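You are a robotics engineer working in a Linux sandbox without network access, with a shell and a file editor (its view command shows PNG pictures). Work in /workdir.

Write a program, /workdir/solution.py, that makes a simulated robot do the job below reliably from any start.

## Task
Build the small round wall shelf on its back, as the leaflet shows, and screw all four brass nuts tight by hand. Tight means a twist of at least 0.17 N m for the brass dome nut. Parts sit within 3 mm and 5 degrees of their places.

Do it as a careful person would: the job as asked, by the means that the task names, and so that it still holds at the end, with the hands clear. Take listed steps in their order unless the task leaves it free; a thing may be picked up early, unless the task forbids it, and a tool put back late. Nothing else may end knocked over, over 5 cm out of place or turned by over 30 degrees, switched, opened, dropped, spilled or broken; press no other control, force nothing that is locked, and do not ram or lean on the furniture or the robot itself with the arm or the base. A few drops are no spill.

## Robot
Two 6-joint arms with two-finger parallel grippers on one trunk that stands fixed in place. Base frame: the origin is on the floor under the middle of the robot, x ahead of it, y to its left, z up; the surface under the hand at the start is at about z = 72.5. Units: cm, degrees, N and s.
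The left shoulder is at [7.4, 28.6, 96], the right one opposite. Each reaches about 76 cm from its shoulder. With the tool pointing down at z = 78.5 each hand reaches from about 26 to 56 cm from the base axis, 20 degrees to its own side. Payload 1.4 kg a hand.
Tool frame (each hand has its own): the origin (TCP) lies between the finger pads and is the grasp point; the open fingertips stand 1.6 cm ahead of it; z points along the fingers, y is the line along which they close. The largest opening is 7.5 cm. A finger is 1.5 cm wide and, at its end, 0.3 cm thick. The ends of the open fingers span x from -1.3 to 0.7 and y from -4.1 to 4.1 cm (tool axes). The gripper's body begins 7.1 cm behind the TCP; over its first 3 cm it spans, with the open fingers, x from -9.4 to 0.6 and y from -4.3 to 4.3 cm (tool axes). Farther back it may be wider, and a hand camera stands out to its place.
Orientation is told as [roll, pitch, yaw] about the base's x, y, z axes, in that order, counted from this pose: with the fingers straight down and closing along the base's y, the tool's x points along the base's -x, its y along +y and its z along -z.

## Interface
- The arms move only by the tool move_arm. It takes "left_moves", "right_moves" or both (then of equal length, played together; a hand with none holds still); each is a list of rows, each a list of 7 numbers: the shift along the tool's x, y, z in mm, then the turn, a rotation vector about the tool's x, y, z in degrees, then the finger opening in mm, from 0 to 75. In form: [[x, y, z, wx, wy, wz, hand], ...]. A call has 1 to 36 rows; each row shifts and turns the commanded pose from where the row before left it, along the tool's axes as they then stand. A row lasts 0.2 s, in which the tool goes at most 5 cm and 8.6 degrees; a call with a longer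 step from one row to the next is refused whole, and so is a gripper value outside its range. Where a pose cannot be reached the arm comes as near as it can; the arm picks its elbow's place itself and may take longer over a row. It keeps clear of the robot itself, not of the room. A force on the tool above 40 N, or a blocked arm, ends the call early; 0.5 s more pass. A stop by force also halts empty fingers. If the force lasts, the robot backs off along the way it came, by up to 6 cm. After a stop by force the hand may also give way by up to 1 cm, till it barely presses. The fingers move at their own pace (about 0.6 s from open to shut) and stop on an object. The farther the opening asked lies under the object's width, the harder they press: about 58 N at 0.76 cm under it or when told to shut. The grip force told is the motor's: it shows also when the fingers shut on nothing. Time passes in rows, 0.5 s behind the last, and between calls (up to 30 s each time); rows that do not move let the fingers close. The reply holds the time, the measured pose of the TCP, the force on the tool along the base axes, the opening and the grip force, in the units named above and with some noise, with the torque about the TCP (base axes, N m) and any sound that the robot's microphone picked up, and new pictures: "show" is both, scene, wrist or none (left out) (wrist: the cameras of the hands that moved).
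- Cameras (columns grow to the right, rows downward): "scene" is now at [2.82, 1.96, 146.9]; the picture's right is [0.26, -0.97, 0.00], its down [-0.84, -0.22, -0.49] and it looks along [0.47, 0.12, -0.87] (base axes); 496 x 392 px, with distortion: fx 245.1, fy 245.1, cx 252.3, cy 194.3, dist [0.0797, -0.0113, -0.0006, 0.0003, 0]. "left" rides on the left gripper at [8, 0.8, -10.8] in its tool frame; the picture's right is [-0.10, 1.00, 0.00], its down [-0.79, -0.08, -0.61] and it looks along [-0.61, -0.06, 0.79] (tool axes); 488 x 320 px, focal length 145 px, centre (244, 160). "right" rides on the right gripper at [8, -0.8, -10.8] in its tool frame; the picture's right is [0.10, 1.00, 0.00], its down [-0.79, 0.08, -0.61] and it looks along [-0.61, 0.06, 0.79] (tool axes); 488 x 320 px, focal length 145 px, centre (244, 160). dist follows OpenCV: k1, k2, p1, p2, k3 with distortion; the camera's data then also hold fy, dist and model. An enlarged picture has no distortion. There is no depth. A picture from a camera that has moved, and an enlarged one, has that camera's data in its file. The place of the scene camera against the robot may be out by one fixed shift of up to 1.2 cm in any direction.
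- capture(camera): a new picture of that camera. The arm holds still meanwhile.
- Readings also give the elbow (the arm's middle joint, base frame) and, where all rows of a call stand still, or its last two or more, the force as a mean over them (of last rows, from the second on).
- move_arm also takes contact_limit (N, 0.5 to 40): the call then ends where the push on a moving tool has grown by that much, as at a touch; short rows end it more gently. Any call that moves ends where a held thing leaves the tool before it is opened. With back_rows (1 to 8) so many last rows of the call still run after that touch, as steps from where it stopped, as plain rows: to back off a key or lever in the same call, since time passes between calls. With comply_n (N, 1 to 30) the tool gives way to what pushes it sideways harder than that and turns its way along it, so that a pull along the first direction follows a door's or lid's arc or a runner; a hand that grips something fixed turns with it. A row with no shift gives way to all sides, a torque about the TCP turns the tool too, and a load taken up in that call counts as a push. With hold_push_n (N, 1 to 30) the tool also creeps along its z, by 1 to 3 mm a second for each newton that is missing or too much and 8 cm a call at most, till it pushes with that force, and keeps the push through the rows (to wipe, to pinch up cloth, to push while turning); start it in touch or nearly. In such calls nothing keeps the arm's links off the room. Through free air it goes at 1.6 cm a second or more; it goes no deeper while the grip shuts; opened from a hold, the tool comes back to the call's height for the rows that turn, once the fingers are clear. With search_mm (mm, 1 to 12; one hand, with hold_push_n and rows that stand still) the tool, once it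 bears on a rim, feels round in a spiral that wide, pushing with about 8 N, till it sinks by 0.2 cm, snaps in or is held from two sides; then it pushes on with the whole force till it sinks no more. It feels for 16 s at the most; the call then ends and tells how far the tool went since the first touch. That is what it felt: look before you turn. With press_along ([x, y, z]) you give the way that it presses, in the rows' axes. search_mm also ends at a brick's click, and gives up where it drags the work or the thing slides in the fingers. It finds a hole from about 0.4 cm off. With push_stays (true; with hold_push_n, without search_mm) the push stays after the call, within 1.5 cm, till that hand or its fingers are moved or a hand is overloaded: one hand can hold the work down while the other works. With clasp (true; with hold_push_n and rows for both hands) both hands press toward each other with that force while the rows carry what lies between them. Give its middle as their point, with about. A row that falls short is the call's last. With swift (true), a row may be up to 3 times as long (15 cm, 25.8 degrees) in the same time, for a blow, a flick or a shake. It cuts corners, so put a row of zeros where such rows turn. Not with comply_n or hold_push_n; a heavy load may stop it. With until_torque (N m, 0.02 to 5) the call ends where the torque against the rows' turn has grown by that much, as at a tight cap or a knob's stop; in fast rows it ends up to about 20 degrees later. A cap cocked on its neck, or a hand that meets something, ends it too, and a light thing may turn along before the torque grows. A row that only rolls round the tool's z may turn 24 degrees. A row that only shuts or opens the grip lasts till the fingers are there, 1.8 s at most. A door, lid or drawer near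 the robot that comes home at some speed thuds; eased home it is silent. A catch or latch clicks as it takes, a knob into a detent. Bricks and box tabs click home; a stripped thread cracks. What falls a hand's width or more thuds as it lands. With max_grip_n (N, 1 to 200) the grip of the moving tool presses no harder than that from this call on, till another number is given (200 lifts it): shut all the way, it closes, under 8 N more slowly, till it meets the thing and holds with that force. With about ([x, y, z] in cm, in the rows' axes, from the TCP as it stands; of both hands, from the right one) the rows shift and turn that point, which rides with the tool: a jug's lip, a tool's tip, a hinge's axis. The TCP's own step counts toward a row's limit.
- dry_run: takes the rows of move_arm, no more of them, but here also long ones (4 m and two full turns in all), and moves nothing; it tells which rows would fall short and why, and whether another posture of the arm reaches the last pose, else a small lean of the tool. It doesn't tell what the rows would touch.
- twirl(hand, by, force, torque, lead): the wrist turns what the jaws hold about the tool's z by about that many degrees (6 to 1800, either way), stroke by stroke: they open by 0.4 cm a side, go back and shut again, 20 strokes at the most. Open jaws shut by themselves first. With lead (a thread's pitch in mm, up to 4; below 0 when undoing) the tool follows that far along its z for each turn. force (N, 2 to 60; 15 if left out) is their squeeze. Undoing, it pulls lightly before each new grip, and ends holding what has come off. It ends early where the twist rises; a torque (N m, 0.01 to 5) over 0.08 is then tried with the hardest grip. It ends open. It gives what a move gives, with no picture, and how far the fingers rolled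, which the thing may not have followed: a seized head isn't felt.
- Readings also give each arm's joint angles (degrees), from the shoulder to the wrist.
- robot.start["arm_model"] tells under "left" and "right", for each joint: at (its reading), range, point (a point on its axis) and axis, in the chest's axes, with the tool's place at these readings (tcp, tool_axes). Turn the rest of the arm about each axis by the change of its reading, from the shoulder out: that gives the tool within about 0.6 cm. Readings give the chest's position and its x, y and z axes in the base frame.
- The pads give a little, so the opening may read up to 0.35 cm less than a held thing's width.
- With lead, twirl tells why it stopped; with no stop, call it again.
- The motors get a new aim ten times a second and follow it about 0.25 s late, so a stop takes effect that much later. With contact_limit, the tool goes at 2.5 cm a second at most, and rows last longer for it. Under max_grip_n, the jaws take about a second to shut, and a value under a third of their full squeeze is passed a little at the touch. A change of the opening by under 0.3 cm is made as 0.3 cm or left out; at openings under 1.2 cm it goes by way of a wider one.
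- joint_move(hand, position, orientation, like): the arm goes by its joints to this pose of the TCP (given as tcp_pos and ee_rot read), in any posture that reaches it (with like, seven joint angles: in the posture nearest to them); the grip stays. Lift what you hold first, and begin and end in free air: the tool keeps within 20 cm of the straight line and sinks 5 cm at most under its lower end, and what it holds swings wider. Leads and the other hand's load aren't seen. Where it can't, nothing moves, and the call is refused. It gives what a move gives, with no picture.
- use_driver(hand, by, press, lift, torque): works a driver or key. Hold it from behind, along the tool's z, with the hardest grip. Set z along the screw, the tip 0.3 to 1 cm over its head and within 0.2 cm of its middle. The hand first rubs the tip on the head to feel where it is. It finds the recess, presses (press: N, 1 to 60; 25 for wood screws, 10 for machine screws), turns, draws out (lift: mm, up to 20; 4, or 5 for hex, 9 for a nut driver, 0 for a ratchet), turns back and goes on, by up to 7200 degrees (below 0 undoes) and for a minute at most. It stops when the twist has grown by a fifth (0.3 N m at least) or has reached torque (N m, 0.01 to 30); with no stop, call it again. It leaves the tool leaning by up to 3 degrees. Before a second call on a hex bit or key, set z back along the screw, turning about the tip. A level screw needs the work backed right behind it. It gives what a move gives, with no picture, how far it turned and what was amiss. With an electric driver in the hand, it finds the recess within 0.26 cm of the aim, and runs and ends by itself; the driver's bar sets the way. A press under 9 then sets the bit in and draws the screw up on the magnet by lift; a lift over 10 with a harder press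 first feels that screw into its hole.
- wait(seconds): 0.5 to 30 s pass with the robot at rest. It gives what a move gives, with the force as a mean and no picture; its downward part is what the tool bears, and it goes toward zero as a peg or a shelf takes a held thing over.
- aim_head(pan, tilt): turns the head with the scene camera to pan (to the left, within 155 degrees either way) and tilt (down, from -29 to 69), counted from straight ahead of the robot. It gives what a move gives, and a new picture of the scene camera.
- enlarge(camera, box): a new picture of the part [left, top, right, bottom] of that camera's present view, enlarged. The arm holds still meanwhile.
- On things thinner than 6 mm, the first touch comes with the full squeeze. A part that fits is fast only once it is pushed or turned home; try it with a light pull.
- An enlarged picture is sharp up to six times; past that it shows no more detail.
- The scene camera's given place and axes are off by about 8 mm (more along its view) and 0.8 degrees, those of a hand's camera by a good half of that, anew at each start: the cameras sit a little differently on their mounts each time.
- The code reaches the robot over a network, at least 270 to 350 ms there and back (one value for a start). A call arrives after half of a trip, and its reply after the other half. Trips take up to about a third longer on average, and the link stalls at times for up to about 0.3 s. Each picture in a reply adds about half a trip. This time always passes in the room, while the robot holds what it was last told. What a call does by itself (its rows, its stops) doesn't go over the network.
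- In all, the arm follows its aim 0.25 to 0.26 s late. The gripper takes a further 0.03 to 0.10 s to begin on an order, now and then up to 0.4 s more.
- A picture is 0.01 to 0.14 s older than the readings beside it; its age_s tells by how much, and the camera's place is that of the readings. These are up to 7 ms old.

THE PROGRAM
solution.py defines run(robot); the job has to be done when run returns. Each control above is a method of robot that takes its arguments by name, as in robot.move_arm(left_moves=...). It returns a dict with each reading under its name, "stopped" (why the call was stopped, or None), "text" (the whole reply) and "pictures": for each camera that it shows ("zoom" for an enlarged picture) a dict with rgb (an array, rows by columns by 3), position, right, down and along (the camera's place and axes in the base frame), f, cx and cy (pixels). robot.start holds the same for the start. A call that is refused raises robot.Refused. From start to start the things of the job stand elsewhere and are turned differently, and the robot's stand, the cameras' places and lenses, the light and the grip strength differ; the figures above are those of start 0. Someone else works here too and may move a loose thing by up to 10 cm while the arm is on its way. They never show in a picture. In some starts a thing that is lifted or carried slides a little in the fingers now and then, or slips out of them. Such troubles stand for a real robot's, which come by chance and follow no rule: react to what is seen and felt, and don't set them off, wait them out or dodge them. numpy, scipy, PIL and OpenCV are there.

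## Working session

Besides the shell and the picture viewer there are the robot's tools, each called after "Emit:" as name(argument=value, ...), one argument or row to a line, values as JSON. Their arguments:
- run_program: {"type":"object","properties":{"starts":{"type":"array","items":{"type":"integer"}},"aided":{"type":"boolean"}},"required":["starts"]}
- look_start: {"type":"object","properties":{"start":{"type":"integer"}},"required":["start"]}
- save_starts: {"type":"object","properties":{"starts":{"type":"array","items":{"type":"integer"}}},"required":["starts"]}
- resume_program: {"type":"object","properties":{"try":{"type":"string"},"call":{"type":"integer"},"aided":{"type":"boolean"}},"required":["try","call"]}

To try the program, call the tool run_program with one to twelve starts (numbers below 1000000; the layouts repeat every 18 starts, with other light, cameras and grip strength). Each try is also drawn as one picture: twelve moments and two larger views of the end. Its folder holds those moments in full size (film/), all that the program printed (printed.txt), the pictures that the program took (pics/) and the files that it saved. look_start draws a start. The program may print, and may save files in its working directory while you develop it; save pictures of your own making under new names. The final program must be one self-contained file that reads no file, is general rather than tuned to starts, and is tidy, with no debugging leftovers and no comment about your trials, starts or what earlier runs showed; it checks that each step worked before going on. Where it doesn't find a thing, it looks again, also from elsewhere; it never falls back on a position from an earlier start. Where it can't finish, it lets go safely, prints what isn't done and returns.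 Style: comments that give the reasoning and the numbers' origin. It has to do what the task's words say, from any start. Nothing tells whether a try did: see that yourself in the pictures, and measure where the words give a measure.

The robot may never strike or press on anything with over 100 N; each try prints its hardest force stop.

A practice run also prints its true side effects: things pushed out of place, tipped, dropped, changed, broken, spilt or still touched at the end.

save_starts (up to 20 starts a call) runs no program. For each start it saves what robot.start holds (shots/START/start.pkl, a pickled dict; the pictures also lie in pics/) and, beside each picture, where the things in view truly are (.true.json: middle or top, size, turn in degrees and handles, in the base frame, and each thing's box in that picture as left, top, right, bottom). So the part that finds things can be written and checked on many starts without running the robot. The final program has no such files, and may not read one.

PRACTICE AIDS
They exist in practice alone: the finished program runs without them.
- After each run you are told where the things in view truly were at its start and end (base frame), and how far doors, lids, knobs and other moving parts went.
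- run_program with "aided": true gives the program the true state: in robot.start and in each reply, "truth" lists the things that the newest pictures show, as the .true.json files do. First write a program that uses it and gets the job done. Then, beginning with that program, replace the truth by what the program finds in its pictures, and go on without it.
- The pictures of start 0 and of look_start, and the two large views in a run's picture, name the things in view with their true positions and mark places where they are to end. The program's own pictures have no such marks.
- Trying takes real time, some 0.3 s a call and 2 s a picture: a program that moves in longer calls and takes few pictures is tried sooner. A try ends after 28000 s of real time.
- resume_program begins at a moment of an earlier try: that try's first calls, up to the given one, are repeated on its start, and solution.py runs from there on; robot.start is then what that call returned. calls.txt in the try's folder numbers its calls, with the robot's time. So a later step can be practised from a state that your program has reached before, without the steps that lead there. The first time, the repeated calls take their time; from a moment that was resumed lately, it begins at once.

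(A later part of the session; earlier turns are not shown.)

```bash
cd /workdir; cat src/40_cell.py
```

```text
# ---------------------------------------------------------------- knowing where things are

BOARD_Z = TABLE_Z + BOARD_THICK
HEAD_PAN, HEAD_TILT = 6, 56                         # takes in all of the table that the arms can reach
WORK_CENTRE, WORK_HALF = (44, 10), (27, 55)         # that part of the table
PARKED = np.array([-57.7, 19, 82, 77, 90, -17])     # either arm, out to its side and out of the head's view
SEEN = 0.55                                         # share of a thing's edges that shows it is there


def outline_points(*bodies):
    return np.concatenate([apply(body.T, body.shape.edges[::5, 0]) for body in bodies])


def block_points(T, half_x, half_y, height):
    return apply(T, [[x, y, z] for x in (-half_x, half_x) for y in (-half_y, half_y) for z in (0, height)])


class Cell:
    """The robot, its cameras and the things on the table."""

    def __init__(self, robot):
        self.robot = robot
        self.left, self.right = self.arms = Arm(robot, "left"), Arm(robot, "right")
        self.things = []    # what is known exactly enough to fit pictures to
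        self.loose = []     # the small parts that still lie about
        self.failures = []  # places where a small part was not to be had

    def add(self, shape, T, cov=None, parent=None):
        self.things.append(Frame(T, cov, parent, shape))
        return self.things[-1]

    def photo(self, arm=None, points=None, margin=2.0):
        """A picture by an arm's camera, or the head's, enlarged to these points."""
        view, camera = (self.head_view, self.head) if arm is None else (arm.view, arm.camera)
        box = [0, 0, *view["rgb"].shape[1::-1]] if points is None else view_box(view, camera.T, points, margin)
        data = self.robot.enlarge(camera="scene" if arm is None else arm.side, box=box)["pictures"]["zoom"]
        blockers = [PLATE] + [solid for other in self.arms if other is not arm for solid in other.solids()]
        if arm is not None:
            blockers += [placed(solid, arm.tool.T) for solid in gripper_solids(arm.width)]
        return Picture(data, camera, blockers)

    def look(self, arm, pictures, loose=(), coarse=True):
        """Fits the hand's pose, and the `loose` frames, to pictures; returns whether all of them showed.

        If they do not, the search is widened twice; a fit that still fails is undone.
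        """
        bodies = self.things + [frame for frame in loose if frame not in self.things]
        telling = [body for body in bodies if body is not self.board]     # its dark edges are often lost
        free = [arm.tool, *loose]
        before = [(frame.local, frame.cov) for frame in free]
        for wider, slack in ((1, 0), (3, 0.15), (8, 0.4)):
            for frame, (local, cov) in zip(free, before):
                frame.local, frame.cov = local, cov * wider
                if frame.parent is arm.tool:
                    frame.cov = frame.cov + spread([slack, 0.1 * slack, slack], [2 * slack, 15 * slack, 2 * slack])
                elif frame is not arm.tool:
                    frame.cov = frame.cov + sliding(slack, 4 * slack)
            result = fit(pictures, bodies, free, self.things, coarse or wider > 1)
            if support(result, telling) > SEEN and all(result[frame][0] > SEEN for frame in loose):
                arm.doubt(wider)
                arm.learn()
                return True
        for frame, (local, cov) in zip(free, before):
            frame.local, frame.cov = local, cov
        return False

    # ---- the first look round

    def calibrate_camera(self, arm):
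        """Finds how the hand's camera sits, from the outline of the fingers at two openings."""
        pictures, fingers = [], []
        for opening in (7.0, 2.0):
            arm.set_opening(opening)
            fingers.append(Frame(np.eye(4), parent=arm.tool, shape=fingers_shape(arm.width)))
            pictures.append(self.photo(arm, outline_points(fingers[-1]), 1.0))
            pictures[-1].blockers, pictures[-1].only = [], fingers[-1]
        return support(fit(pictures, fingers, [arm.camera]), fingers) > SEEN

    def find_hoops(self, wide):
        """Both hoops, the one with the rods first, each with its picture."""
        ring = Shape([round_edge(HOOP_THICK * Z, radius, (0, 1), (0, 1)) for radius in (RING_INNER, RING_OUTER)])
        found = []
        for T in search_level(wide, ring, BOARD_Z, WORK_CENTRE, WORK_HALF, [0], 2):
            picture = self.photo(points=block_points(T, 16, 16, 8), margin=1)
            T, = search_level(picture, hoop_shape(False), BOARD_Z, T[:2, 3], (1.5, 1.5), range(-180, 180, 4))
            hoop = Frame(T, shape=hoop_shape(False))
            rods = [Frame(np.eye(4), parent=hoop, shape=rod_shape(rod)) for rod in RODS]
            for bodies, cov in (([hoop], spread([0.8, 0.6, 1.5], [0.7, 0.7, 2])), ([hoop, *rods], spread(0.3, 0.5))):
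                hoop.cov = cov
                result = fit([picture], bodies, [hoop])
            if result[hoop][0] < SEEN:
                raise Trouble("the two hoops were not found")
            found.append((support(result, rods), hoop.T, picture))
        return [item[1:] for item in sorted(found, key=lambda item: -item[0])]

    def find_plank(self, bar, picture, centre, half, yaws):
        """The best fit of one plank standing on edge, clear of the things already known."""
        known = [solid for thing in self.things for solid in thing.solids() if not thing.rides_on(self.board)]
        found = []
        for T in search_level(picture, plank_shape(bar), BOARD_Z, centre, half, yaws, 5):
            plank = Frame(T, spread([0.6, 0.6, 0.02], [0.4, 0.1, 3]), shape=plank_shape(bar))
            if clearance(outline_points(plank), known) > 1:
                found.append((fit([picture], [plank], [plank], self.things)[plank][0], plank))
        return max(found, key=lambda item: item[0], default=(0, None))

    def survey(self):
        """Finds the big parts and the board, and from them the head camera's true place."""
        self.head_view = self.robot.aim_head(pan=HEAD_PAN, tilt=HEAD_TILT)["pictures"]["scene"]
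        self.head = Frame(camera_pose(self.head_view))
        wide = self.photo()
        (back, back_picture), (front, front_picture) = self.find_hoops(wide)

        # The back hoop lies on the level board: that takes out the camera's errors of height and tilt.
        level = upright([*back[:2, 3], BOARD_Z], heading(back))
        correction = level @ inverse(back)
        self.head.local = correction @ self.head.local
        self.hoop = self.add(hoop_shape(False), level)
        self.rods = {rod: self.add(rod_shape(rod), np.eye(4), parent=self.hoop) for rod in RODS}
        front = correction @ front
        self.front = self.add(hoop_shape(True), upright([*front[:2, 3], BOARD_Z + FRONT_HOOP_REST], heading(front)),
                              spread([0.6, 0.6, 0.3], [0.3, 0.3, 1]))
        fit([front_picture], [self.front], [self.front])

        # The board runs through both hoops; the planks stand on it beyond the back hoop.
        along = unit((self.front.T - level)[:2, 3])
        yaw = np.arctan2(-along[0], along[1]) / DEG
        centre = level[:2, 3] - 27 * along
        picture = self.photo(points=block_points(upright([*centre, BOARD_Z], yaw), 17, 13, 8), margin=1)
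        pictures = [back_picture, front_picture, picture]
        self.board = self.add(board_shape(), upright([*(level[:2, 3] + BOARD_OFFSET * along), BOARD_Z], yaw), sliding(0.3, 0.3))
        self.add(blocks_shape(), np.eye(4), parent=self.board)
        self.planks = []
        for bar in (0, 1):
            share, plank = self.find_plank(bar, picture, centre, (12, 16), yaw + 90 + np.arange(-24, 25, 6))
            if share < SEEN:
                raise Trouble("a plank was not found")
            self.things.append(plank)
            self.planks.append(plank)

        free = [self.hoop, self.front, self.board, *self.planks]
        for frame in free:
            frame.cov = sliding(0.1, 0.3)
        self.head.cov = spread(0.3, 0.3)
        for frame in (self.front, *self.planks):
            frame.cov = spread([0.1, 0.1, 0.03], [0.2, 0.1, 0.3])
        fit(pictures, self.things, [self.head, *free], coarse=False)

    def calibrate_arm(self, arm):
        """Finds the arm's errors, which may be 4 cm and 6 degrees, from wide views high above the hoop."""
        side, found = np.sign(arm.pivots[0, 1]), 0
        for x, y, swing, lean in ((-6, 17, -20, 15), (-3, 11, 15, 35), (-8, 12, 0, 5), (-4, 20, -35, 30)):
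            point = apply(self.hoop.T, [x, side * y, 22 - 2 * found])
            posture = arm.solve(pose(point, hand_axes(arm.bearing(point)[0] + side * swing, lean)))
            if posture is not None:
                self.travel(arm, posture)
                found += self.look(arm, [self.photo(arm)])
            if found == 2:
                return
        if not found:
            raise Trouble(f"the {arm.side} hand's camera does not show the hoops")

    # ---- the small parts that lie about

    def off_board(self, point):
        """How far a point lies beyond the board's edge; below zero, how far inside it."""
        return (abs(apply(inverse(self.board.T), point)[:2]) - BOARD_HALF).max()

    def floor_at(self, point):
        return TABLE_Z if self.off_board(point) > 0 else BOARD_Z

    def note_loose(self, picture, near=None):
        """Brings the list of loose parts up to date with a picture, or with its part within 9 cm of a point."""
        def counts(point):
            return near is None or np.linalg.norm((point - near)[:2]) < 9

        def in_plain_view(part):
            points = block_points(pose(part.centre - 0.4 * Z), 1.3, 1.3, 0.8)
            return counts(part.centre) and picture.covers(points).all() and not picture.hides(points, things).any()

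        things, found = [thing for thing in self.things if thing is not self.board], []
        for merit, kind, point in colour_spots(picture, self.board.T, things):
            floor = self.floor_at(point)
            point = picture.on_level(picture.project(point), floor + 0.8)
            if counts(point):
                found.append(SmallPart(kind, pose([*point[:2], floor]), merit=merit))
        self.loose = found + [old for old in self.loose if not in_plain_view(old)
                              and all(np.linalg.norm(old.centre - new.centre) > 1.5 for new in found)]
        note('loose', *['%s%.2f(%.1f,%.1f)' % (p.kind[0], p.merit, *p.centre[:2]) for p in self.loose if self.off_board(p.centre) < 3])  #D

    def identify(self, picture, guess):
        """How the part lies that shows at a guess: standing, on its side or aslant. None if it is no part."""
        def tried(R, height, cov, handicap):
            centre = picture.on_level(picture.project(guess.centre + 0.3 * Z), guess.T[2, 3] + height + 0.15)
            part = SmallPart(guess.kind, pose(centre - 0.15 * Z - guess.height / 2 * R[:, 2], R), cov)
            share, count = fit([picture], [part], [part], self.things + others)[part]
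            return (share - handicap if count > 20 else 0), part

        others = [part for part in self.loose if part is not guess]
        results = [tried(np.eye(3), guess.height / 2, spread([0.3, 0.3, 0.05], [0.5, 0.5, 1]), 0)]
        if results[0][0] < 0.78:
            for yaw in range(0, 180 if guess.kind == "spacer" else 360, 30):
                for tilt, cov in ((90, spread([0.3, 0.3, 0.05], [1, 1, 12])), (35, spread(0.35, 12))):
                    results.append(tried(turn(Z * yaw * DEG) @ turn(Y * tilt * DEG), guess.radius, cov, 0.05))
        share, part = max(results, key=lambda result: result[0])
        note('identify', guess.kind, '%.2f tilt %.0f' % (share, part.tilt()), part.centre, part.T[:3, 2])  #D
        return part if share > SEEN else None

    # ---- getting about

    def big_obstacles(self, arm):
        """What a travelling hand keeps clear of, in bulk."""
        board = self.board.T
        solids = [PLATE, box_solid([-200, -200, 0], [200, 200, BOARD_Z + 2.7]),
                  placed(post_solid(np.zeros(3), RING_OUTER, ROD_TOP + 0.8), self.hoop.T),
                  placed(box_solid([BOARD_HALF[0] + 4, -90, -1], [90, 90, 8]), board),      # what lies behind the board
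                  placed(box_solid([BOARD_HALF[0] + 11, -90, -1], [90, 90, 35]), board)]    # the leaflet
        return solids + [plank.solids()[0] for plank in self.planks if plank is not arm.held]

    def near_obstacles(self, but):
        """What a hand at work keeps clear of; rods are thickened so that they cannot slip between its points."""
        solids = [PLATE] + [placed(post_solid(rod_foot(rod), 0.8, ROD_TOP + 0.2), self.hoop.T) for rod in RODS]
        return solids + [solid for thing in self.things + self.loose for solid in thing.solids()
                         if thing is not but and thing is not self.board]

    def travel(self, arm, goal):
        """Goes to a posture, over the top of what is in the way, once the other arm is out of it."""
        if goal is None:
            raise Trouble(f"a place is out of the {arm.side} arm's reach")
        for other in self.arms:
            if other is not arm and goal is not PARKED:
                self.park(other)
        solids, points = self.big_obstacles(arm), arm.points(max(arm.opening, arm.width))
        routes = []
        for height in (0, *(BOARD_Z + np.array([6, 12.5, 17, 20, 24]))):
            up, down = arm.rise(arm.q, height), arm.rise(goal, height)[::-1]
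            across = arm.ramp(up[-1], down[0], 4.0)
            room = min(clearance(apply(arm.predict(q), points), solids) for q in arm.ramp(up[-1], down[0], 2.0))
            routes.append((room, up[1:] + across + down[1:]))
            if room > 2:
                break
        room, path = max(routes, key=lambda route: route[0])
        note('travel', arm.side, goal, 'room %.1f' % room, len(path))  #D
        if not arm.follow(path):
            raise Trouble(f"the {arm.side} arm was stopped on its way")

    def park(self, arm):
        if abs(arm.q - PARKED).max() > 5:
            self.travel(arm, PARKED)
```

```bash
cd /workdir; cat src/45_small.py; cat dev/harness.py; cat dev/n.sh
```

```text
# ---------------------------------------------------------------- picking up spacers and nuts

LEANS = range(-40, 46, 5)       # beyond these the gripper's body or its camera meets the board
FINGER_PLAY = 0.55              # between each open finger and a small part
STANDS = 10                     # degrees of tilt up to which a part counts as standing
RELAY_COST = 30                 # a grip more awkward than this is worse than moving the part first
SMALL_WEIGHT = {"spacer": 0.02, "nut": 0.3}     # N, from their sizes in plastic and brass


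def small_grip(part, centre, yaw, lean, standing=True):
    """The hand's pose round a small part's centre.

    The part's axis crosses the fingertips' edge a little inside its lower corner, which
    then stands about 1.5 mm above the part's underside.
    """
    R = hand_axes(yaw, lean)
    depth = part.height / 2 - 0.27 if standing else 0.45
    return pose(centre - depth * Z - R @ [0.08 + lean / 120, 0, FINGERTIP], R)


class Grip:
    """A way to hold a small part: the hand's yaw and lean, and the width between the fingers."""

    def __init__(self, part, yaw, lean, width):
        self.part, self.yaw, self.lean, self.width = part, yaw, lean, width
        self.opening = width + 2 * FINGER_PLAY

    @property
    def T(self):
        return small_grip(self.part, self.part.centre, self.yaw, self.lean, self.part.tilt() < STANDS)


class Picker(Cell):
    """Finds the small parts, picks them up and, where that helps, sets them down elsewhere."""

    def room_for(self, arm, T, opening, obstacles):
        """How clear the hand is of everything at a pose near the board, and on its way down to it."""
        points = apply(T, gripper_points(opening, arm.camera.local))
        tips, rest = np.split(points, [TIP_POINTS])
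        floors = [box_solid([-200, -200, 0], [200, 200, TABLE_Z]), *self.board.solids()]
        # The fingertips are steered by sight; the rest of the hand sways, and gets more room.
        return min(clearance(tips, obstacles), 15 * clearance(tips, floors),
                   0.4 * clearance(rest, obstacles), 0.7 * clearance(rest, floors),
                   *(0.5 * clearance(points + lift * Z, [PLATE]) for lift in (0, 3, 6, 9)))

    def awkwardness(self, arm, T, opening, obstacles, least_room):
        """A cost for working at a pose near the board, or None if it cannot be done."""
        poses = [T, shifted(T, 3 * Z)]
        room = self.room_for(arm, T, opening, obstacles) if arm.may_reach(T) else 0
        strain = arm.strain(poses) if room > least_room else None
        return None if strain is None else strain + 50 * max(0, least_room + 0.7 - room)

    def grips(self, arm, part, lean_costs):
        """The ways in which an arm can take a part with these leans, each with its cost, best first."""
        outward, axis = arm.bearing(part.centre)[0], part.T[:3, 2]
        toward, tilt = np.arctan2(axis[1], axis[0]) / DEG, part.tilt()
        if tilt < STANDS:
            ways = [(outward + k, 2 * part.radius, 0) for k in range(-165, 180, 15)]
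        elif tilt < 60:     # the jaws will turn a slanting part square to them
            ways = [(toward + k, 2 * part.radius + 0.7 * abs(np.sin(k * DEG)), 60 * abs(np.sin(k * DEG)))
                    for k in range(-180, 180, 15)]
        else:               # by its round side, or else by its ends
            ends = NUT_HIGH if part.kind == "nut" else SPACER_HIGH
            ways = [(toward + k, *((ends, 120) if k % 180 else (2 * part.radius, 0))) for k in (-90, 0, 90, 180)]
        options = [(cost + lean_cost + abs(wrapped(yaw - outward)) / 4, Grip(part, yaw, lean, width))
                   for yaw, width, cost in ways for lean, lean_cost in lean_costs.items()]
        obstacles = self.near_obstacles(part)
        return best_first(options, lambda grip: self.awkwardness(arm, grip.T, grip.opening, obstacles, 0.2))

    # ---- finding one

    def view_from_above(self, arm, point, again=0):
        """Brings the hand's camera over a point; asked again, from another side."""
        part, obstacles = SmallPart("nut", pose(point)), self.near_obstacles(None)
        outward = arm.bearing(point)[0]
        liked = outward + (0, 45, -45)[again % 3]
        options = [(abs(k) / 3 + abs(lean - 15) + 6 * lift + 4 * back,
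                    small_grip(part, part.centre + lift * Z + back * X, liked + k, lean))
                   for k in range(-120, 121, 30) for lean in range(-15, 46, 15) for lift in (5, 9, 15) for back in (0, 5)]
        _, T = cheapest(options, lambda T: self.awkwardness(arm, T, 4.0, obstacles, 0.8))
        if T is not None:
            arm.opening = 4.0
            self.travel(arm, arm.solve(T))
        return T is not None

    def failures_at(self, part):
        return sum(np.linalg.norm(point - part.centre) < 2 for point in self.failures)

    def misgivings(self, part):
        """Grows with how unlikely it is that a coloured patch is a part."""
        return 0.4 * self.failures_at(part) + max(0, self.off_board(part.centre)) / 3 + 3 * max(0, 0.75 - part.merit)

    def searches(self):
        """Looks for the small parts, each time more widely."""
        def head_view(y):
            self.note_loose(self.photo(None, block_points(self.board.T @ pose([0, y, 0]), 19, 15, 1), 0))

        head_view(-35)      # the end of the board where they are laid out
        yield
        for arm in self.arms:
            self.park(arm)
        for y in (-48, 40, 15, -10, -35):
            head_view(y)
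        yield
        for x, y in ((-15, -35), (0, -38), (13, -35), (-15, -18), (0, -20), (13, -18), (-15, 0), (0, 0), (12, 0),
                     (-15, 18), (12, 18)):
            point = apply(self.board.T, [x, y, 0])
            arm = self.nearest_arm(point)
            if self.view_from_above(arm, point):
                picture = self.photo(arm, [point], 11)
                self.look(arm, [picture])
                self.note_loose(picture, point)
                yield

    def nearest_arm(self, point):
        return min(self.arms, key=lambda arm: arm.bearing(point)[1])

    def candidates(self, kind):
        for _ in self.searches():
            likely = [part for part in self.loose if part.kind == kind and self.misgivings(part) < 1]
            if likely:
                return likely
        return sorted((part for part in self.loose if part.kind == kind), key=self.misgivings)[:1]

    def inspect(self, arm, guess):
        """Looks at a candidate from close by; returns the part as it lies, or None."""
        if not self.view_from_above(arm, guess.T[:3, 3], self.failures_at(guess)):
            return None
        picture = self.photo(arm, [guess.centre], 7)
        self.look(arm, [picture])
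        self.note_loose(picture, guess.centre)
        # Under glare its colour may not stand out, though its outline does.
        guess = next((part for part in self.loose
                      if part.kind == guess.kind and np.linalg.norm(part.centre - guess.centre) < 2), guess)
        part = self.identify(picture, guess)
        if part is not None:
            self.loose = [other for other in self.loose if other is not guess] + [part]
        return part

    # ---- taking it

    def pick(self, arm, grip):
        """Takes a part, looking again on the way down since it may have been moved; returns whether it is held."""
        def seen():
            part.cov = part.cov + sliding(0.03, 1)
            return self.look(arm, [self.photo(arm, [part.centre], 5)], [part])

        part, arm.opening = grip.part, grip.opening
        self.travel(arm, arm.solve(shifted(grip.T, 2.4 * Z)))
        if not seen():
            return False
        arm.settle(shifted(grip.T, 2.4 * Z), (0.2, 0.2, 0.5, 2, 2, 3), FINGERTIP * Z)
        arm.follow(arm.line(shifted(grip.T, 0.1 * Z), 0.8)[0], free=False)
        held = seen()
        if held:
            arm.settle(grip.T, (0.2, 0.2, 0.11, 2, 2, 4), FINGERTIP * Z)
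            held = arm.grip(part, grip.width, SMALL_WEIGHT[part.kind], np.zeros(3))
        if not held:
            arm.let_go(grip.opening)
        else:
            self.loose.remove(part)
            part.local[1, 3] -= (inverse(arm.tool.T) @ pose(part.centre))[1, 3]      # the jaws centre it
            self.look(arm, [self.photo(arm, [part.centre], 5)], [part])
            note('in hand', apply(inverse(arm.tool.T), part.centre), 'height %.2f' % (part.T[2, 3] - BOARD_Z), 'tilt %.1f' % part.tilt())  #D
        arm.lift(2.5)
        return held

    def free_spots(self, part, taker, lean_costs):
        """Clear places on the board from which `taker` could take a part well, best first."""
        obstacles, spots = self.near_obstacles(part)[1:], []
        for x in np.arange(-14.5, 15, 2.4):
            for y in np.arange(-44, -10, 2.4):
                point = apply(self.board.T, [x, y, 0])
                room = min(clearance(point[None] + 0.5 * Z, obstacles),
                           np.linalg.norm((point - self.hoop.T[:3, 3])[:2]) - RING_OUTER)
                if room > 2.4:
                    spots.append((abs(taker.bearing(point)[1] - 38) - 2 * min(room, 5) + max(0, 27 - point[0]), point))
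        for _, point in sorted(spots, key=lambda spot: spot[0])[:25]:
            for cost, _ in itertools.islice(self.grips(taker, SmallPart(part.kind, pose(point)), lean_costs), 1):
                yield cost, point

    def set_down_pose(self, arm, grip, point):
        """The cost of setting a part down at a point as upright as may be, and the hand's axes placed at that point.

        A part let go within 40 degrees of upright falls on to its base, as it is wider than high.
        """
        part, obstacles, options = grip.part, self.near_obstacles(grip.part), []
        local = inverse(grip.T) @ part.T
        outward = arm.bearing(point)[0]
        for lean in LEANS:
            tilt = part.tilt(hand_axes(0, lean) @ local[:3, 2])
            if part.tilt() > STANDS or lean == grip.lean:
                options += [(tilt + 3 * max(0, tilt - 35) + abs(k) / 4, pose(point, hand_axes(outward + k, lean)))
                            for k in range(-105, 106, 15)]
        return cheapest(options, lambda T: self.awkwardness(
            arm, self.lowered(arm, part.shape, local, T), grip.opening, obstacles, 0.7))

    @staticmethod
    def lowered(arm, shape, local, T):
        """The hand's pose, turned as T, that has a held part over T's place and just on the board."""
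        part = apply(local, shape.edges[:, 0]) @ T[:3, :3].T
        fingers = gripper_points(2.0, arm.camera.local)[:TIP_POINTS] @ T[:3, :3].T
        lowest = min(part[:, 2].min(), fingers[:, 2].min() - 0.1)
        return shifted(T, -np.r_[part.mean(0)[:2], lowest])

    def relay(self, arm, part, taker, lean_costs):
        """Moves a part to where `taker` can take it with one of the given leans; returns whether it did."""
        def way_on(grip):
            ways = []
            for spot_cost, point in spots:
                if not ways or spot_cost < min(ways)[0] - 5:
                    cost, places[grip, len(ways)] = self.set_down_pose(arm, grip, point)
                    ways.append((spot_cost + cost, len(ways)))
            cost, best = min(ways, default=(np.inf, None))
            places[grip] = places.get((grip, best))
            return cost if cost < np.inf else None

        spots, places = sorted(itertools.islice(self.free_spots(part, taker, lean_costs), 6), key=lambda spot: spot[0]), {}
        grips = {grip.lean * 1000 + round(grip.yaw if part.tilt() > STANDS else 0): (cost, grip) for cost, grip in reversed(list(
            itertools.islice(self.grips(arm, part, {lean: abs(lean - 15) / 2 for lean in LEANS}), 30)))}
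        cost, grip = cheapest(grips.values(), way_on)
        if grip is None:
            return False
        T = places[grip]
        note('relay', arm.side, 'yaw %.0f lean %d cost %.0f' % (grip.yaw, grip.lean, cost), 'to', T[:3, 3], T[:3, 2])  #D
        if not self.pick(arm, grip):
            return False
        self.travel(arm, arm.solve(shifted(self.lowered(arm, part.shape, part.local, T), 2.4 * Z)))
        self.look(arm, [self.photo(arm, [T[:3, 3]], 9)], [part])
        arm.follow(arm.line(self.lowered(arm, part.shape, part.local, T), 0.6)[0], free=False)
        arm.let_go(grip.opening)
        arm.lift(3)
        self.loose.append(SmallPart(part.kind, pose(T[:3, 3])))
        return True

    def fetch(self, arm, kind, lean_costs):
        """Ends with a part upright in this arm's fingers, at one of the given leans; returns the grip."""
        def direct(part):
            return next(self.grips(arm, part, lean_costs if part.tilt() < STANDS else {}), (np.inf, None))

        for _ in range(14):
            options = [(part, direct(part)[0]) for part in self.candidates(kind)]
            if not options:
                break
            guess, cost = min(options, key=lambda option: 60 * self.misgivings(option[0])
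                              + min(option[1], RELAY_COST + arm.bearing(option[0].centre)[1] / 10))
            hand = arm if cost < RELAY_COST and self.failures_at(guess) % 3 < 2 else self.nearest_arm(guess.centre)
            part = self.inspect(hand, guess)
            cost, grip = direct(part) if part is not None and hand is arm else (np.inf, None)
            if grip is not None:
                note('direct', arm.side, 'yaw %.0f lean %d cost %.0f' % (grip.yaw, grip.lean, cost))  #D
                if self.pick(arm, grip):
                    return grip
            if grip is not None or part is None or not self.relay(hand, part, arm, lean_costs):
                self.failures.append(guess.centre)
        raise Trouble(f"no {kind} could be picked up")


# ======== DEV HARNESS
import pickle as _pk, time as _time, io as _io, os as _os, traceback as _tb, base64 as _b64, zlib as _zl
np.set_printoptions(precision=2, suppress=True, linewidth=200)
class _P(_pk.Pickler):
    def persistent_id(s, o):
        if isinstance(o, _Robot): return 'robot'
        if isinstance(o, type) and globals().get(o.__name__) is o and o.__module__ == Frame.__module__: return 'class:' + o.__name__
    def reducer_override(s, o):
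        if type(o).__module__ == Frame.__module__ and not isinstance(o, type) and hasattr(o, '__dict__') and not callable(o):
            d = dict(o.__dict__)
            if isinstance(o, Picture): d['image'] = cv2.imencode('.png', o.image.astype(np.uint8))[1]
            return object.__new__, (type(o),), d
        return NotImplemented
class _U(_pk.Unpickler):
    robot = None
    def persistent_load(s, k): return s.robot if k == 'robot' else globals()[k[6:]]
def _dumps(o):
    b = _io.BytesIO(); _P(b, 4).dump(o); return b.getvalue()
def _loads(b, robot=None):
    u = _U(_io.BytesIO(b)); u.robot = robot; return u.load()
def _thaw(p):
    if p.image.ndim < 3: p.image = cv2.imdecode(p.image, 1).astype(np.float32)
    return p
def _overlay(pictures, bodies, others, before=None):
    ims = []
    for p in pictures:
        im = cv2.resize(p.image.astype(np.uint8)[..., ::-1], None, fx=2, fy=2, interpolation=cv2.INTER_CUBIC)
        for o in outlines([p], bodies, others):
            _, px, n = o.place(); off, st = p.nearest_edges(px, n, 2)
            for u, d, s in zip(px, off, st):
                cv2.circle(im, (int(round((u[0] * 2 + .5) * 4)), int(round((u[1] * 2 + .5) * 4))), 4, (0, 255, 0) if abs(d) < 1 and s > 3.5 else (0, 0, 255), -1, cv2.LINE_AA, 2)
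        ims.append(np.pad(im, ((0, 784 - im.shape[0]), (0, 0), (0, 0))))
    return np.hstack(ims)
class _Robot:
    def __init__(s, r, calls=0):
        s.r = r; s.start = r.start; s.Refused = r.Refused; s.calls = calls; s.t = r.start.get('t', 0); s.truth = r.start.get('truth'); s.log = open('calls.log', 'a'); s.last = r.start
    def __getattr__(s, k):
        f = getattr(s.r, k)
        def g(**a):
            s.calls += 1; r = f(**a); s.t = r.get('t', s.t)
            if 't' in r: s.last = r
            if r.get('truth'): s.truth = r['truth']
            s.log.write('#%d %s %s\n%s\n' % (s.calls, k, {x: (len(v) if 'moves' in x else v) for x, v in a.items()}, r['text'])); s.log.flush()
            return r
        return g
_T0 = _time.time(); _R = None; _nfit = [0]; _fit = fit; _SAVE = True
def note(*a):
    with open('notes.txt', 'a') as f: print('[%d %.0fs %.0f]' % (_R.calls, _R.t, _time.time() - _T0) if _R else '', *a, file=f)
def fit(pictures, bodies, free, others=(), coarse=True):
    if not _SAVE: return _fit(pictures, bodies, free, others, coarse)
    _nfit[0] += 1; name = 'fit%04d_%03d' % (_R.calls if _R else 0, _nfit[0])
    open(name + '.pkl', 'wb').write(_dumps((pictures, bodies, free, list(others), coarse)))
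    before = [f.local for f in free]; t = _time.process_time()
    r = _fit(pictures, bodies, free, others, coarse)
    note(name, '%.1fs' % (_time.process_time() - t), ' '.join('%.2f/%d' % r[b] for b in bodies if r[b][1]), '|', *[twist_between(b, f.local) / [1, 1, 1, DEG, DEG, DEG] for b, f in zip(before, free)][:3])
    cv2.imwrite(name + '.jpg', _overlay(pictures, bodies, others), [1, 85])
    return r
_photo = Cell.photo
def _photo2(self, *a, **k):
    p = _photo(self, *a, **k); open('pic%04d.pkl' % _R.calls, 'wb').write(_dumps(p)); return p
Cell.photo = _photo2
def dlog(a, path, way, cmd, free):
    if _R: _pk.dump((a.side, path[0], path[-1], way, cmd, a.q, a.load_torque(a.q), a.load, free, path[max(0, len(path) - 5)]), open('follow.pkl', 'ab'))
def checkpoint(job, name):
    open('ck%04d.pkl' % _R.calls, 'wb').write(_dumps((job, _R.calls))); note('CHECKPOINT', name)
def truth(word):
    t = _R.truth or []
    return [(x['centre'], x['yaw'], x['tilt']) for x in (t['things'] if isinstance(t, dict) else t) if word in x['name']]
_CK = None
def run(robot):
    global _R
    _R = _Robot(robot); job = None
    if _CK:
        def dist(c): return sum(abs(a.q - np.array(robot.start[a.side + '_joint angles'])[a.JOINTS]).sum() for a in c[0].arms)
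        job, _R.calls = min((_loads(open(f, 'rb').read(), _R) for f in _CK), key=dist); note('RESUMED %.2f' % dist((job, 0)))
        if 'upgrade' in globals(): upgrade(job)
    try: dev_run(_R, job)
    except Exception: print(_tb.format_exc()); note(_tb.format_exc())
#!/bin/bash
# n.sh run [pattern-to-drop] : condensed notes
grep -v -e 'step ' -e ' fit0' -e '  settle' -e ' travel ' -e ' loose ' -e stances runs/$1/notes.txt | cut -c1-${2:-170}
```

```bash
cd /workdir; cat src/20_vision.py
```

```text
# ---------------------------------------------------------------- seeing

class Frame:
    """A pose that pictures can improve, and the shape that sits there, if any.

    It rides on `parent`; `cov` is the covariance of its twist along the parent's axes.
    """

    def __init__(self, local, cov=None, parent=None, shape=None):
        self.local, self.cov, self.parent, self.shape = local, cov, parent, shape

    @property
    def T(self):
        return self.local if self.parent is None else self.parent.T @ self.local

    def solids(self):
        return [placed(solid, self.T) for solid in self.shape.solids]

    def rides_on(self, frame):
        return self is frame or (self.parent is not None and self.parent.rides_on(frame))

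    def attach(self, parent, cov):
        """From now on it rides on another frame (or none), from where it is."""
        T = self.T
        self.local, self.cov, self.parent = T if parent is None else inverse(parent.T) @ T, cov, parent


class SmallPart(Frame):
    """A spacer or a nut; `merit` tells how surely it was seen."""

    def __init__(self, kind, T, cov=None, merit=1.0):
        super().__init__(T, cov, shape=SMALL[kind][0])
        self.kind, self.merit, (self.radius, self.height) = kind, merit, SMALL[kind][1:]

    @property
    def centre(self):
        return apply(self.T, self.height / 2 * Z)

    def tilt(self, axis=None):
        """How many degrees its axis is from upright; a spacer is the same either way up."""
        up = (self.T[:3, 2] if axis is None else axis)[2]
        return np.arccos(np.clip(abs(up) if self.kind == "spacer" else up, -1, 1)) / DEG


def camera_pose(data):
    axes = np.array([data["right"], data["down"], data["along"]], float).T
    return pose(data["position"], Rotation.from_matrix(axes).as_matrix())


class Picture:
    """An undistorted picture; `blockers` are the robot's parts that hide things in it."""

    def __init__(self, data, camera, blockers=()):
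        self.image = data["rgb"].astype(np.float32)
        self.size = np.array(self.image.shape[1::-1])
        self.f, self.centre = data["f"], np.array([data["cx"], data["cy"]]) - 0.5
        self.camera, self.blockers, self.only = camera, list(blockers), None

    @property
    def T(self):
        return self.camera.T

    def project(self, points):
        p = apply(inverse(self.T), points)
        return self.f * p[..., :2] / np.maximum(p[..., 2:], 1e-3) + self.centre

    def slope(self, points):
        """How each point's pixel moves when the point does: 2 x 3 a point."""
        R = self.T[:3, :3]
        p = apply(inverse(self.T), points)
        return self.f / p[:, 2, None, None] * (R.T[:2] - (p[:, :2] / p[:, 2:])[:, :, None] * R[:, 2])

    def on_level(self, pixel, z):
        """The point at height z that shows at this pixel."""
        ray = self.T[:3, :3] @ np.r_[(np.asarray(pixel) - self.centre) / self.f, 1.0]
        return self.T[:3, 3] + ray * (z - self.T[2, 3]) / ray[2]

    def covers(self, points):
        pixels = self.project(points)
        return ((pixels > 0) & (pixels < self.size - 1)).all(-1)

    def hides(self, points, things):
        """Which points lie behind the robot or behind one of these things."""
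        solids = self.blockers + [solid for thing in things for solid in thing.solids()]
        return hidden(self.T[:3, 3], points, solids, [thing.T for thing in things if thing.shape.ring])

    def sample(self, pixels, image=None):
        pixels = np.asarray(pixels, np.float32)
        return cv2.remap(self.image if image is None else image, pixels[..., 0], pixels[..., 1],
                         cv2.INTER_LINEAR, borderMode=cv2.BORDER_REPLICATE)

    def edge_field(self, blur):
        """Edge strength by direction (as a doubled angle), less its wider mean so that grain counts little."""
        smooth = cv2.GaussianBlur(self.image, (0, 0), 0.8)
        gx, gy = cv2.Sobel(smooth, -1, 1, 0) / 8, cv2.Sobel(smooth, -1, 0, 1) / 8
        xx, xy, yy = (gx * gx).mean(2), (gx * gy).mean(2), (gy * gy).mean(2)
        strength = np.sqrt(xx + yy) + 1e-3
        field = np.dstack([xx - yy, 2 * xy]) / (strength * (strength + 8))[..., None]
        return cv2.GaussianBlur(field, (0, 0), blur) - 0.6 * cv2.GaussianBlur(field, (0, 0), 3 * blur + 2)

    def nearest_edges(self, pixels, normals, reach):
        """For each point, how far along its normal the likeliest edge lies, and how strong it is."""
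        steps = np.arange(-reach - 3, reach + 3.01, 0.5)
        line = pixels[:, None] + steps[:, None] * normals[:, None]
        beside = normals[:, None, ::-1] * [1, -1]
        profile = sum(self.sample(line + k * beside) for k in (-1, 0, 1)) / 3
        taps = np.arange(-5, 6) * 0.5
        kernel = taps * np.exp(-taps ** 2)
        slope = cv2.filter2D(profile, -1, (kernel / (kernel @ taps))[None].astype(np.float32))
        strength, steps = np.sqrt((slope[:, 5:-5] ** 2).mean(2)), steps[6:-6]
        left, middle, right = strength[:, :-2], strength[:, 1:-1], strength[:, 2:]
        peaks = (middle >= left) & (middle > right) & (middle > 2.5)
        merit = peaks * np.sqrt(middle) * np.exp(-2 * (steps / reach) ** 2)
        best = np.arange(len(pixels)), merit.argmax(1)
        a, b, c = left[best], middle[best], right[best]
        return steps[best[1]] + 0.25 * (a - c) / np.minimum(a - 2 * b + c, -1e-6), b * peaks[best]


def hidden(eye, points, solids, rings):
    """Which points a solid or a hoop's ring hides from the eye."""
    rays, out = points - eye, np.zeros(len(points), bool)
    for A, b in solids:
        speed = rays @ A.T
        with np.errstate(divide="ignore", invalid="ignore"):
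            meets = (b - A @ eye) / speed
        out |= np.where(speed < 0, meets, 0).max(1).clip(0) < np.where(speed >= 0, meets, 1).min(1).clip(max=1)
    for T in rings:
        start, rays = apply(inverse(T), eye), (points - eye) @ T[:3, :3]
        for z in (0.1, HOOP_THICK - 0.1):
            share = (z - start[2]) / np.where(abs(rays[:, 2]) < 1e-6, 1e-6, rays[:, 2])
            radius = np.linalg.norm(start[:2] + share[:, None] * rays[:, :2], axis=1)
            out |= (share > 0) & (share < 0.998) & (radius > RING_INNER + 0.02) & (radius < RING_OUTER - 0.02)
    return out


class Outline:
    """The edge points of one body that one picture should show."""

    def __init__(self, picture, body, others):
        self.picture, self.body = picture, body
        eye = apply(inverse(body.T), picture.T[:3, 3])
        edges = body.shape.edges_from(eye)
        points = apply(body.T, edges[:, 0])
        depth = apply(inverse(picture.T), points)[:, 2].clip(1e-3)
        pixels = picture.project(points)
        view = unit(eye - edges[:, 0])
        facing = np.einsum("nfk,nk->nf", unit(edges[:, 2:]), view)
        widths = np.einsum("nfk,nk->nf", edges[:, 2:], view) * (picture.f / depth)[:, None]
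        # Edges under 4 px apart run together; points closer than 3 px tell nothing new.
        weight = np.where(widths > 0.7, widths / 4, 1).min(1).clip(0.15, 1) ** 2 * (widths.max(1) / 3).clip(0, 1)
        spaced = np.arange(len(edges)) * 0.618 % 1 < SAMPLE * picture.f / depth / 3
        keep = np.flatnonzero(spaced & (facing.max(1) > 0.1) & (depth > 2)
                              & (pixels > 4).all(1) & (pixels < picture.size - 5).all(1))
        keep = keep[~picture.hides(points[keep], others)]
        self.edges, self.weight = edges[keep], weight[keep]

    def place(self):
        """The points in the base frame, their pixels and the edge's normal in the picture."""
        points = apply(self.body.T, self.edges[:, 0])
        along = np.einsum("nij,nj->ni", self.picture.slope(points), self.edges[:, 1] @ self.body.T[:3, :3].T)
        return points, self.picture.project(points), unit(along)[:, ::-1] * [1, -1]

    def jacobian(self, points, free):
        """How the pixels move with the twists of the free frames."""
        slope = self.picture.slope(points)
        J = np.zeros((len(points), 2, 6 * len(free)))
        for k, frame in enumerate(free):
            sign = self.body.rides_on(frame) - self.picture.camera.rides_on(frame)
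            if sign:
                axes = sign * (np.eye(3) if frame.parent is None else frame.parent.T[:3, :3])
                lever = (points - frame.T[:3, 3])[:, None]
                J[:, :, 6 * k:6 * k + 6] = np.concatenate([slope @ axes, np.cross(lever, slope) @ axes], 2)
        return J


def outlines(pictures, bodies, others=()):
    found = [Outline(picture, body, [*bodies, *others]) for picture in pictures for body in bodies
             if picture.only in (None, body)]
    return [outline for outline in found if len(outline.edges) > 2]


def joint_covariance(frames):
    cov = np.zeros((6 * len(frames),) * 2)
    for k, frame in enumerate(frames):
        cov[6 * k:6 * k + 6, 6 * k:6 * k + 6] = frame.cov
    return cov


def coarse_fit(pictures, bodies, free, others):
    """Draws poses from the frames' uncertainty and closes in on those that lie best on edges."""
    seen = outlines(pictures, bodies, others)
    if not seen:
        return
    stride = 1 + sum(len(o.edges) for o in seen) // 600
    views = []
    for picture in pictures:
        parts = []
        for outline in (o for o in seen if o.picture is picture):
            points, pixels, n = (a[::stride] for a in outline.place())
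            direction = np.stack([n[:, 0] ** 2 - n[:, 1] ** 2, 2 * n[:, 0] * n[:, 1]], 1)
            parts.append((pixels, outline.jacobian(points, free), direction))
        if parts:
            views.append((picture, *map(np.concatenate, zip(*parts))))
    random = np.random.default_rng(0)
    mean, cov = np.zeros(6 * len(free)), joint_covariance(free)
    prior = np.linalg.inv(cov)
    for _ in range(9):
        twists = mean + random.standard_normal((900, len(mean))) @ np.linalg.cholesky(cov).T
        score, widest = 0, 0
        for picture, pixels, J, direction in views:
            moves = (twists @ J.reshape(-1, len(mean)).T).reshape(len(twists), -1, 2)
            scatter = moves.std(0).mean()
            widest = max(widest, scatter)
            field = picture.edge_field(np.clip(scatter / 4, 1.0, 5.0))
            score = score + np.einsum("cnk,nk->c", picture.sample(pixels + moves, field), direction)
        score -= 0.01 * np.ptp(score) * np.einsum("ci,ij,cj->c", twists, prior, twists) / 2
        best = twists[np.argsort(-score)[:30]]
        mean, cov = best[:10].mean(0), 0.7 * np.cov(best.T) + 0.12 * cov
        if widest < 1.5:
            break
    for k, frame in enumerate(free):
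        frame.local = twisted(frame.local, mean[6 * k:6 * k + 6])


def fit(pictures, bodies, free, others=(), coarse=True):
    """Moves the free frames till the bodies' edges lie on the pictures' edges.

    `others` only hide things. Returns for each body the share of its edge points
    that found an edge within a pixel, and how many points there were.
    """
    starts, prior = [frame.local for frame in free], np.linalg.inv(joint_covariance(free))
    if coarse and free:
        coarse_fit(pictures, bodies, free, others)
    information, seen = prior, []
    for number, reach in enumerate((5, 3.5, 2.5, 2, 2) if free else (2,)):
        if number in (0, 2):
            seen = outlines(pictures, bodies, others)
        for outline in seen:
            _, pixels, normals = outline.place()
            offset, outline.strength = outline.picture.nearest_edges(pixels, normals, reach)
            outline.found = pixels + offset[:, None] * normals
        for _ in range(3 if free else 0):
            information = prior.copy()
            pull = prior @ np.concatenate([twist_between(f.local, T) for f, T in zip(free, starts)])
            for outline in seen:
                points, pixels, normals = outline.place()
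                J = np.einsum("ni,nij->nj", normals, outline.jacobian(points, free))
                miss = ((outline.found - pixels) * normals).sum(1)
                # Neighbouring points err alike, so each counts as if it were 1.4 px uncertain.
                weight = 0.5 * outline.weight * (outline.strength / 15).clip(0, 1)
                weight /= 1 + (miss / (0.25 * reach)) ** 2
                information += J.T @ (J * weight[:, None])
                pull += J.T @ (miss * weight)
            step = np.linalg.solve(information, pull)
            for k, frame in enumerate(free):
                frame.local = twisted(frame.local, step[6 * k:6 * k + 6])
    cov = np.linalg.inv(information)
    for k, frame in enumerate(free):
        frame.cov = cov[6 * k:6 * k + 6, 6 * k:6 * k + 6]
    hits = {body: [] for body in bodies}
    for outline in seen:
        _, pixels, normals = outline.place()
        miss = ((outline.found - pixels) * normals).sum(1)
        hits[outline.body].extend((abs(miss) < 1) & (outline.strength > 3.5))
    return {body: (np.mean(hit) if hit else 0.0, len(hit)) for body, hit in hits.items()}


def support(result, bodies):
    """The share of the edge points of these bodies that a fit found."""
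    return sum(result[b][0] * result[b][1] for b in bodies) / max(sum(result[b][1] for b in bodies), 1)


def search_level(picture, shape, z, centre, half, yaws, count=1):
    """The best poses of a shape standing at height z within `half` (x, y) of a centre."""
    field = picture.edge_field(max(1.0, 0.4 * picture.f / np.linalg.norm(picture.T[:3, 3] - np.r_[centre, z])))
    grid = np.stack(np.meshgrid(np.arange(-half[0], half[0], 0.7), np.arange(-half[1], half[1], 0.7), [0]), -1)
    grid, found = grid.reshape(-1, 3), []
    for yaw in yaws:
        body = Frame(upright(np.r_[centre, z], yaw), shape=shape)
        outline = Outline(picture, body, [body])
        if len(outline.edges) < 10:
            continue
        points, _, n = (a[::1 + len(outline.edges) // 130] for a in outline.place())
        direction = np.stack([n[:, 0] ** 2 - n[:, 1] ** 2, 2 * n[:, 0] * n[:, 1]], 1)
        pixels = picture.project(points + grid[:, None])
        inside = ((pixels > 0) & (pixels < picture.size - 1)).all(2)
        score = (np.einsum("cnk,nk->cn", picture.sample(pixels, field), direction) * inside).mean(1)
        found += [(score[k], shifted(body.T, grid[k])) for k in np.argsort(-score)[:60]]
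    best = []
    for _, T in sorted(found, key=lambda item: -item[0]):
        if all(np.linalg.norm(T[:3, 3] - other[:3, 3]) > 4 for other in best):
            best.append(T)
    return best[:count]


def colour_spots(picture, board, things):
    """White and brass-coloured patches of a small part's size on and round the board.

    The picture is laid flat as if seen from above; the grey board gives the white balance.
    Returns (merit, kind, point), best first.
    """
    cell, (half_x, half_y) = 0.15, np.add(BOARD_HALF, 12)
    grid = np.stack(np.meshgrid(np.arange(-half_x, half_x, cell), np.arange(-half_y, half_y, cell), [0.8]), -1)[:, :, 0]
    points = apply(board, grid)
    inside = picture.covers(points) & (unit(picture.T[:3, 3] - points)[..., 2] > 0.4)
    on_board = inside & (abs(grid[..., :2]) < BOARD_HALF).all(2)
    if not on_board.any():
        return []
    top = picture.sample(picture.project(points).clip(-1, 1000))
    plain = top[on_board & (np.ptp(top, axis=2) < 0.3 * top.max(2))]
    if len(plain) > 100:
        top *= np.median(plain.mean(1, keepdims=True) / plain.clip(1), 0)
    light = top.min(2)
    ground = cv2.medianBlur(light.clip(0, 255).astype(np.uint8), 41)
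    red, green, blue = np.moveaxis(top, 2, 0)
    warmth = (red - blue) / (red + blue + 10)
    masks = {"spacer": (light > np.minimum(1.35 * ground + 15, 0.5 * ground + 115)) & (abs(warmth) < 0.1),
             "nut": (warmth > 0.15) & (green < red) & (green > 0.35 * red + 0.65 * blue)}
    offsets = np.hypot(*np.mgrid[-20:21, -20:21]) * cell
    rays = np.exp(1j * np.arange(16) * np.pi / 8)[:, None] * np.arange(1, 2.6, 0.1) / cell
    spots = []
    for kind, mask in masks.items():
        mask &= inside
        mask[mask] = ~(picture.hides(points[mask], things) | picture.hides(points[mask] - 0.7 * Z, things))
        radius, mask = SMALL[kind][1], mask.astype(np.float32)
        disc, rim = offsets < radius, abs(offsets - radius - 1.1) < 0.35
        merit = cv2.filter2D(mask, -1, disc / disc.sum() - 1.5 * rim / rim.sum())
        signal = light if kind == "spacer" else mask
        middle = cv2.filter2D(signal, -1, disc / disc.sum())
        for _ in range(12):
            best = np.unravel_index(merit.argmax(), merit.shape)
            if merit[best] < 0.45:
                break
            # A part stands out on all sides; glare beside a shadow, or a stripe, does not.
            around = picture.sample(np.dstack([best[1] + radius * rays.real, best[0] + radius * rays.imag]), signal)
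            if around.min(1).max() < 0.85 * middle[best]:
                spots.append((merit[best], kind, points[best]))
            cv2.circle(merit, best[::-1], int(1.7 * radius / cell), 0, -1)
    # A nut's highlights are white too.
    nuts = [point for _, kind, point in spots if kind == "nut"]
    spots = [spot for spot in spots if spot[1] == "nut" or all(np.linalg.norm(spot[2] - nut) > 1.4 for nut in nuts)]
    return sorted(spots, key=lambda spot: -spot[0])


def view_box(data, T, points, margin):
    """The box of a camera's plain picture that holds these points with a margin (cm) round them."""
    p = apply(inverse(T), points)
    p[:, 2] = p[:, 2].clip(2)
    flat = p[:, :2] / p[:, 2:]
    k = data.get("dist", (0, 0))
    radius = (flat ** 2).sum(1, keepdims=True).clip(max=3)
    pixels = data["f"] * flat * (1 + k[0] * radius + k[1] * radius ** 2) + [data["cx"], data["cy"]]
    size = np.array(data["rgb"].shape[1::-1], float)
    pad = margin * data["f"] / p[:, 2:]
    low, high = (pixels - pad).min(0).clip(0, size), (pixels + pad).max(0).clip(0, size)
    half = size / 2 * np.clip(((high - low) / size).max(), 1 / 6, 1)    # sharp up to six times
    middle = np.clip((low + high) / 2, half, size - half)
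    return [int(round(v)) for v in (*(middle - half), *(middle + half))]
```

```bash
cd /workdir; for s in 3 11; do echo == $s; grep -n -B6 -A3 STOPPED runs/019_start$s/notes.txt | grep -v -e 'step ' -e settle| cut -c1-420 | tail -30; done
```

```text
== 3
95-[93 156s 199] fit0093_038 0.3s 0.91/1045 0.76/75 0.80/82 0.88/98 0.95/389 0.53/207 0.89/19 0.85/257 0.19/427 | [ 0.11  0.12  0.19  0.36 -0.32 -0.02] [ 0.    0.   -0.    0.03  0.   -0.05] [ 0.02  0.02  0.   -0.    0.   -0.03]
96-[93 156s 200] fit0093_039 0.4s 0.92/1025 0.77/75 0.80/82 0.83/104 0.94/388 0.51/207 0.84/19 0.87/254 0.19/418 | [ 0.15  0.14  0.16  0.44 -0.28 -0.09] [-0.01  0.01 -0.14  0.41 -0.67  0.3 ] [ 0.02  0.02  0.01 -0.    0.   -0.03]
97-[93 156s 200] fit0093_040 0.5s 0.93/1017 0.76/75 0.80/102 1.00/85 0.95/364 0.74/141 0.84/19 0.87/263 0.51/420 | [ 0.16  0.22  0.12  0.42 -0.34 -0.08] [ 0.31  0.07 -0.3  -0.69  9.48 -0.55] [ 0.01  0.02  0.02 -0.    0.   -0.04]
98-[93 156s 200] rel [ 0.03  1.16 10.77  4.88 -1.35 -0.02] hoop [39.35  3.5  73.41] -0.29965772851950756
99:[94 162s 215] STOPPED stopped in row 17 (right hand): the force on the tool passed its limit at 41 N (the readings are from after the stop); the commanded pose is now the measured one t: 162.2
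100-left_tcp_pos: [22.14, 58.26, 97.91]
101-left_ee_rot: [0.8, -1.9, 40.8]
102-left_wrist_force: [0.1, 0.4, 0.0]
--
107-left_elbow: [11.7, 38.99, 120.9]
108-right_tcp_pos: [33.67
109-[96 162s 218] fit0096_041 0.4s 0.90/1040 0.77/75 0.71/80 0.83/103 0.95/404 0.57/209 0.95/19 0.74/252 0.18/434 | [ 0.14  0.03  0.08  0.19 -0.19 -0.16] [-0.01 -0.   -0.02 -0.02 -0.04  0.08] [ 0.07  0.16  0.   -0.    0.   -0.19]
110-[96 162s 219] fit0096_042 0.4s 0.86/1091 0.80/75 0.71/78 0.84/102 0.93/408 0.60/208 0.90/21 0.84/252 0.22/424 | [ 0.14  0.05  0.04  0.23 -0.27 -0.14] [-0.04 -0.01 -0.05 -0.35 -1.55 -0.22] [ 0.06  0.16  0.01 -0.    0.   -0.2 ]
111-[96 162s 220] fit0096_043 0.5s 0.91/1053 0.75/75 0.71/80 0.86/100 0.96/366 0.83/138 0.86/21 0.87/255 0.20/419 | [-0.07 -0.14  0.34  0.06 -0.12 -0.39] [-0.4   0.03 -0.07 -0.15  2.56  0.61] [ 0.06  0.16  0.02 -0.    0.   -0.21]
112-[96 162s 220] rel [ 0.05  1.54 10.98  6.71 -2.02 -0.07] hoop [39.35  3.5  73.41] -0.29965772851950756
113:[97 169s 235] STOPPED stopped in row 16 (right hand): the arm was blocked; the commanded pose is now the measured one t: 168.6
114-left_tcp_pos: [22.13, 58.26, 97.9]
115-left_ee_rot: [0.8, -1.9, 40.8]
116-left_wrist_force: [0.5, 0.3, 0.5]
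--
516-[347 784s 843] loose n0.90(34.9,-34.1) n0.87(42.5,-36.1) s0.52(20.9,-31.6) n0.91(49.7,-36.3) n0.90(28.7,-36.2)
517-[347 784s 843] travel left [ 4.7  45.65 81.06 36.72 88.76 -5.8 ] room 4.0 18
518-[349 790s 848] fit0349_208 0.2s 0.92/290 0.91/463 0.79/119 0.73/15 0.32/50 | [ 0.05  0.01  0.01 -0.01 -0.09 -0.03]
519-[349 790s 848] loose n0.90(34.9,-34.1) n0.87(42.5,-36.1) s0.52(20.9,-31.6) n0.91(49.7,-36.3) n0.90(28.7,-36.2)
520-[349 790s 848] travel left [-57.7  19.   82.   77.   90.  -17. ] room 3.7 13
521-[350 795s 851] travel right [ -4.36  -1.89 142.9   39.87  89.05  -1.41] room 3.3 9
522:[351 798s 853] STOPPED None t: 798.1
523-left_tcp_pos: [22.09, 58.23, 97.87]
524-left_ee_rot: [0.6, -1.8, 41.1]
525-left_wrist_force: [0.3, -2.6, -0.9]
== 11
124-[111 180s 222] fit0111_040 0.4s 0.86/1131 0.14/51 0.52/54 0.71/42 0.89/175 0.38/76 0.70/335 0.87/257 | [-0.04 -0.02  0.01 -0.06  0.01  0.  ] [ 0.01  0.   -0.   -0.    0.    0.02] [-0.02 -0.03 -0.   -0.    0.   -0.01]
125-[111 180s 222] rel [-0.05 -0.1   0.05 -0.1   0.02 -0.16] hoop [35.64  0.54 73.4 ] -0.5502567569767409
126-[113 184s 230] CHECKPOINT short
127-[113 184s 230] stances right (0, -1) {0: (10, 29), 5: (8, 29), 10: (5, 29), 15: (2, 29), 20: (0, 29), 25: (2, 29), 30: (5, 29), 35: (8, 29), 40: (10, 29), 45: (12, 29)}
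128-[114 184s 231] loose s0.81(20.1,-30.4)
129-[114 184s 232] travel right [ -7.76 -10.36 146.95  42.01  89.34  -5.94] room 2.9 23
130:[115 191s 235] STOPPED None t: 190.6
131-left_tcp_pos: [22.36, 58.35, 97.92]
132-left_ee_rot: [0.9, -1.9, 40.6]
133-left_wrist_force: [0.5, 1.3, 0.4]
```

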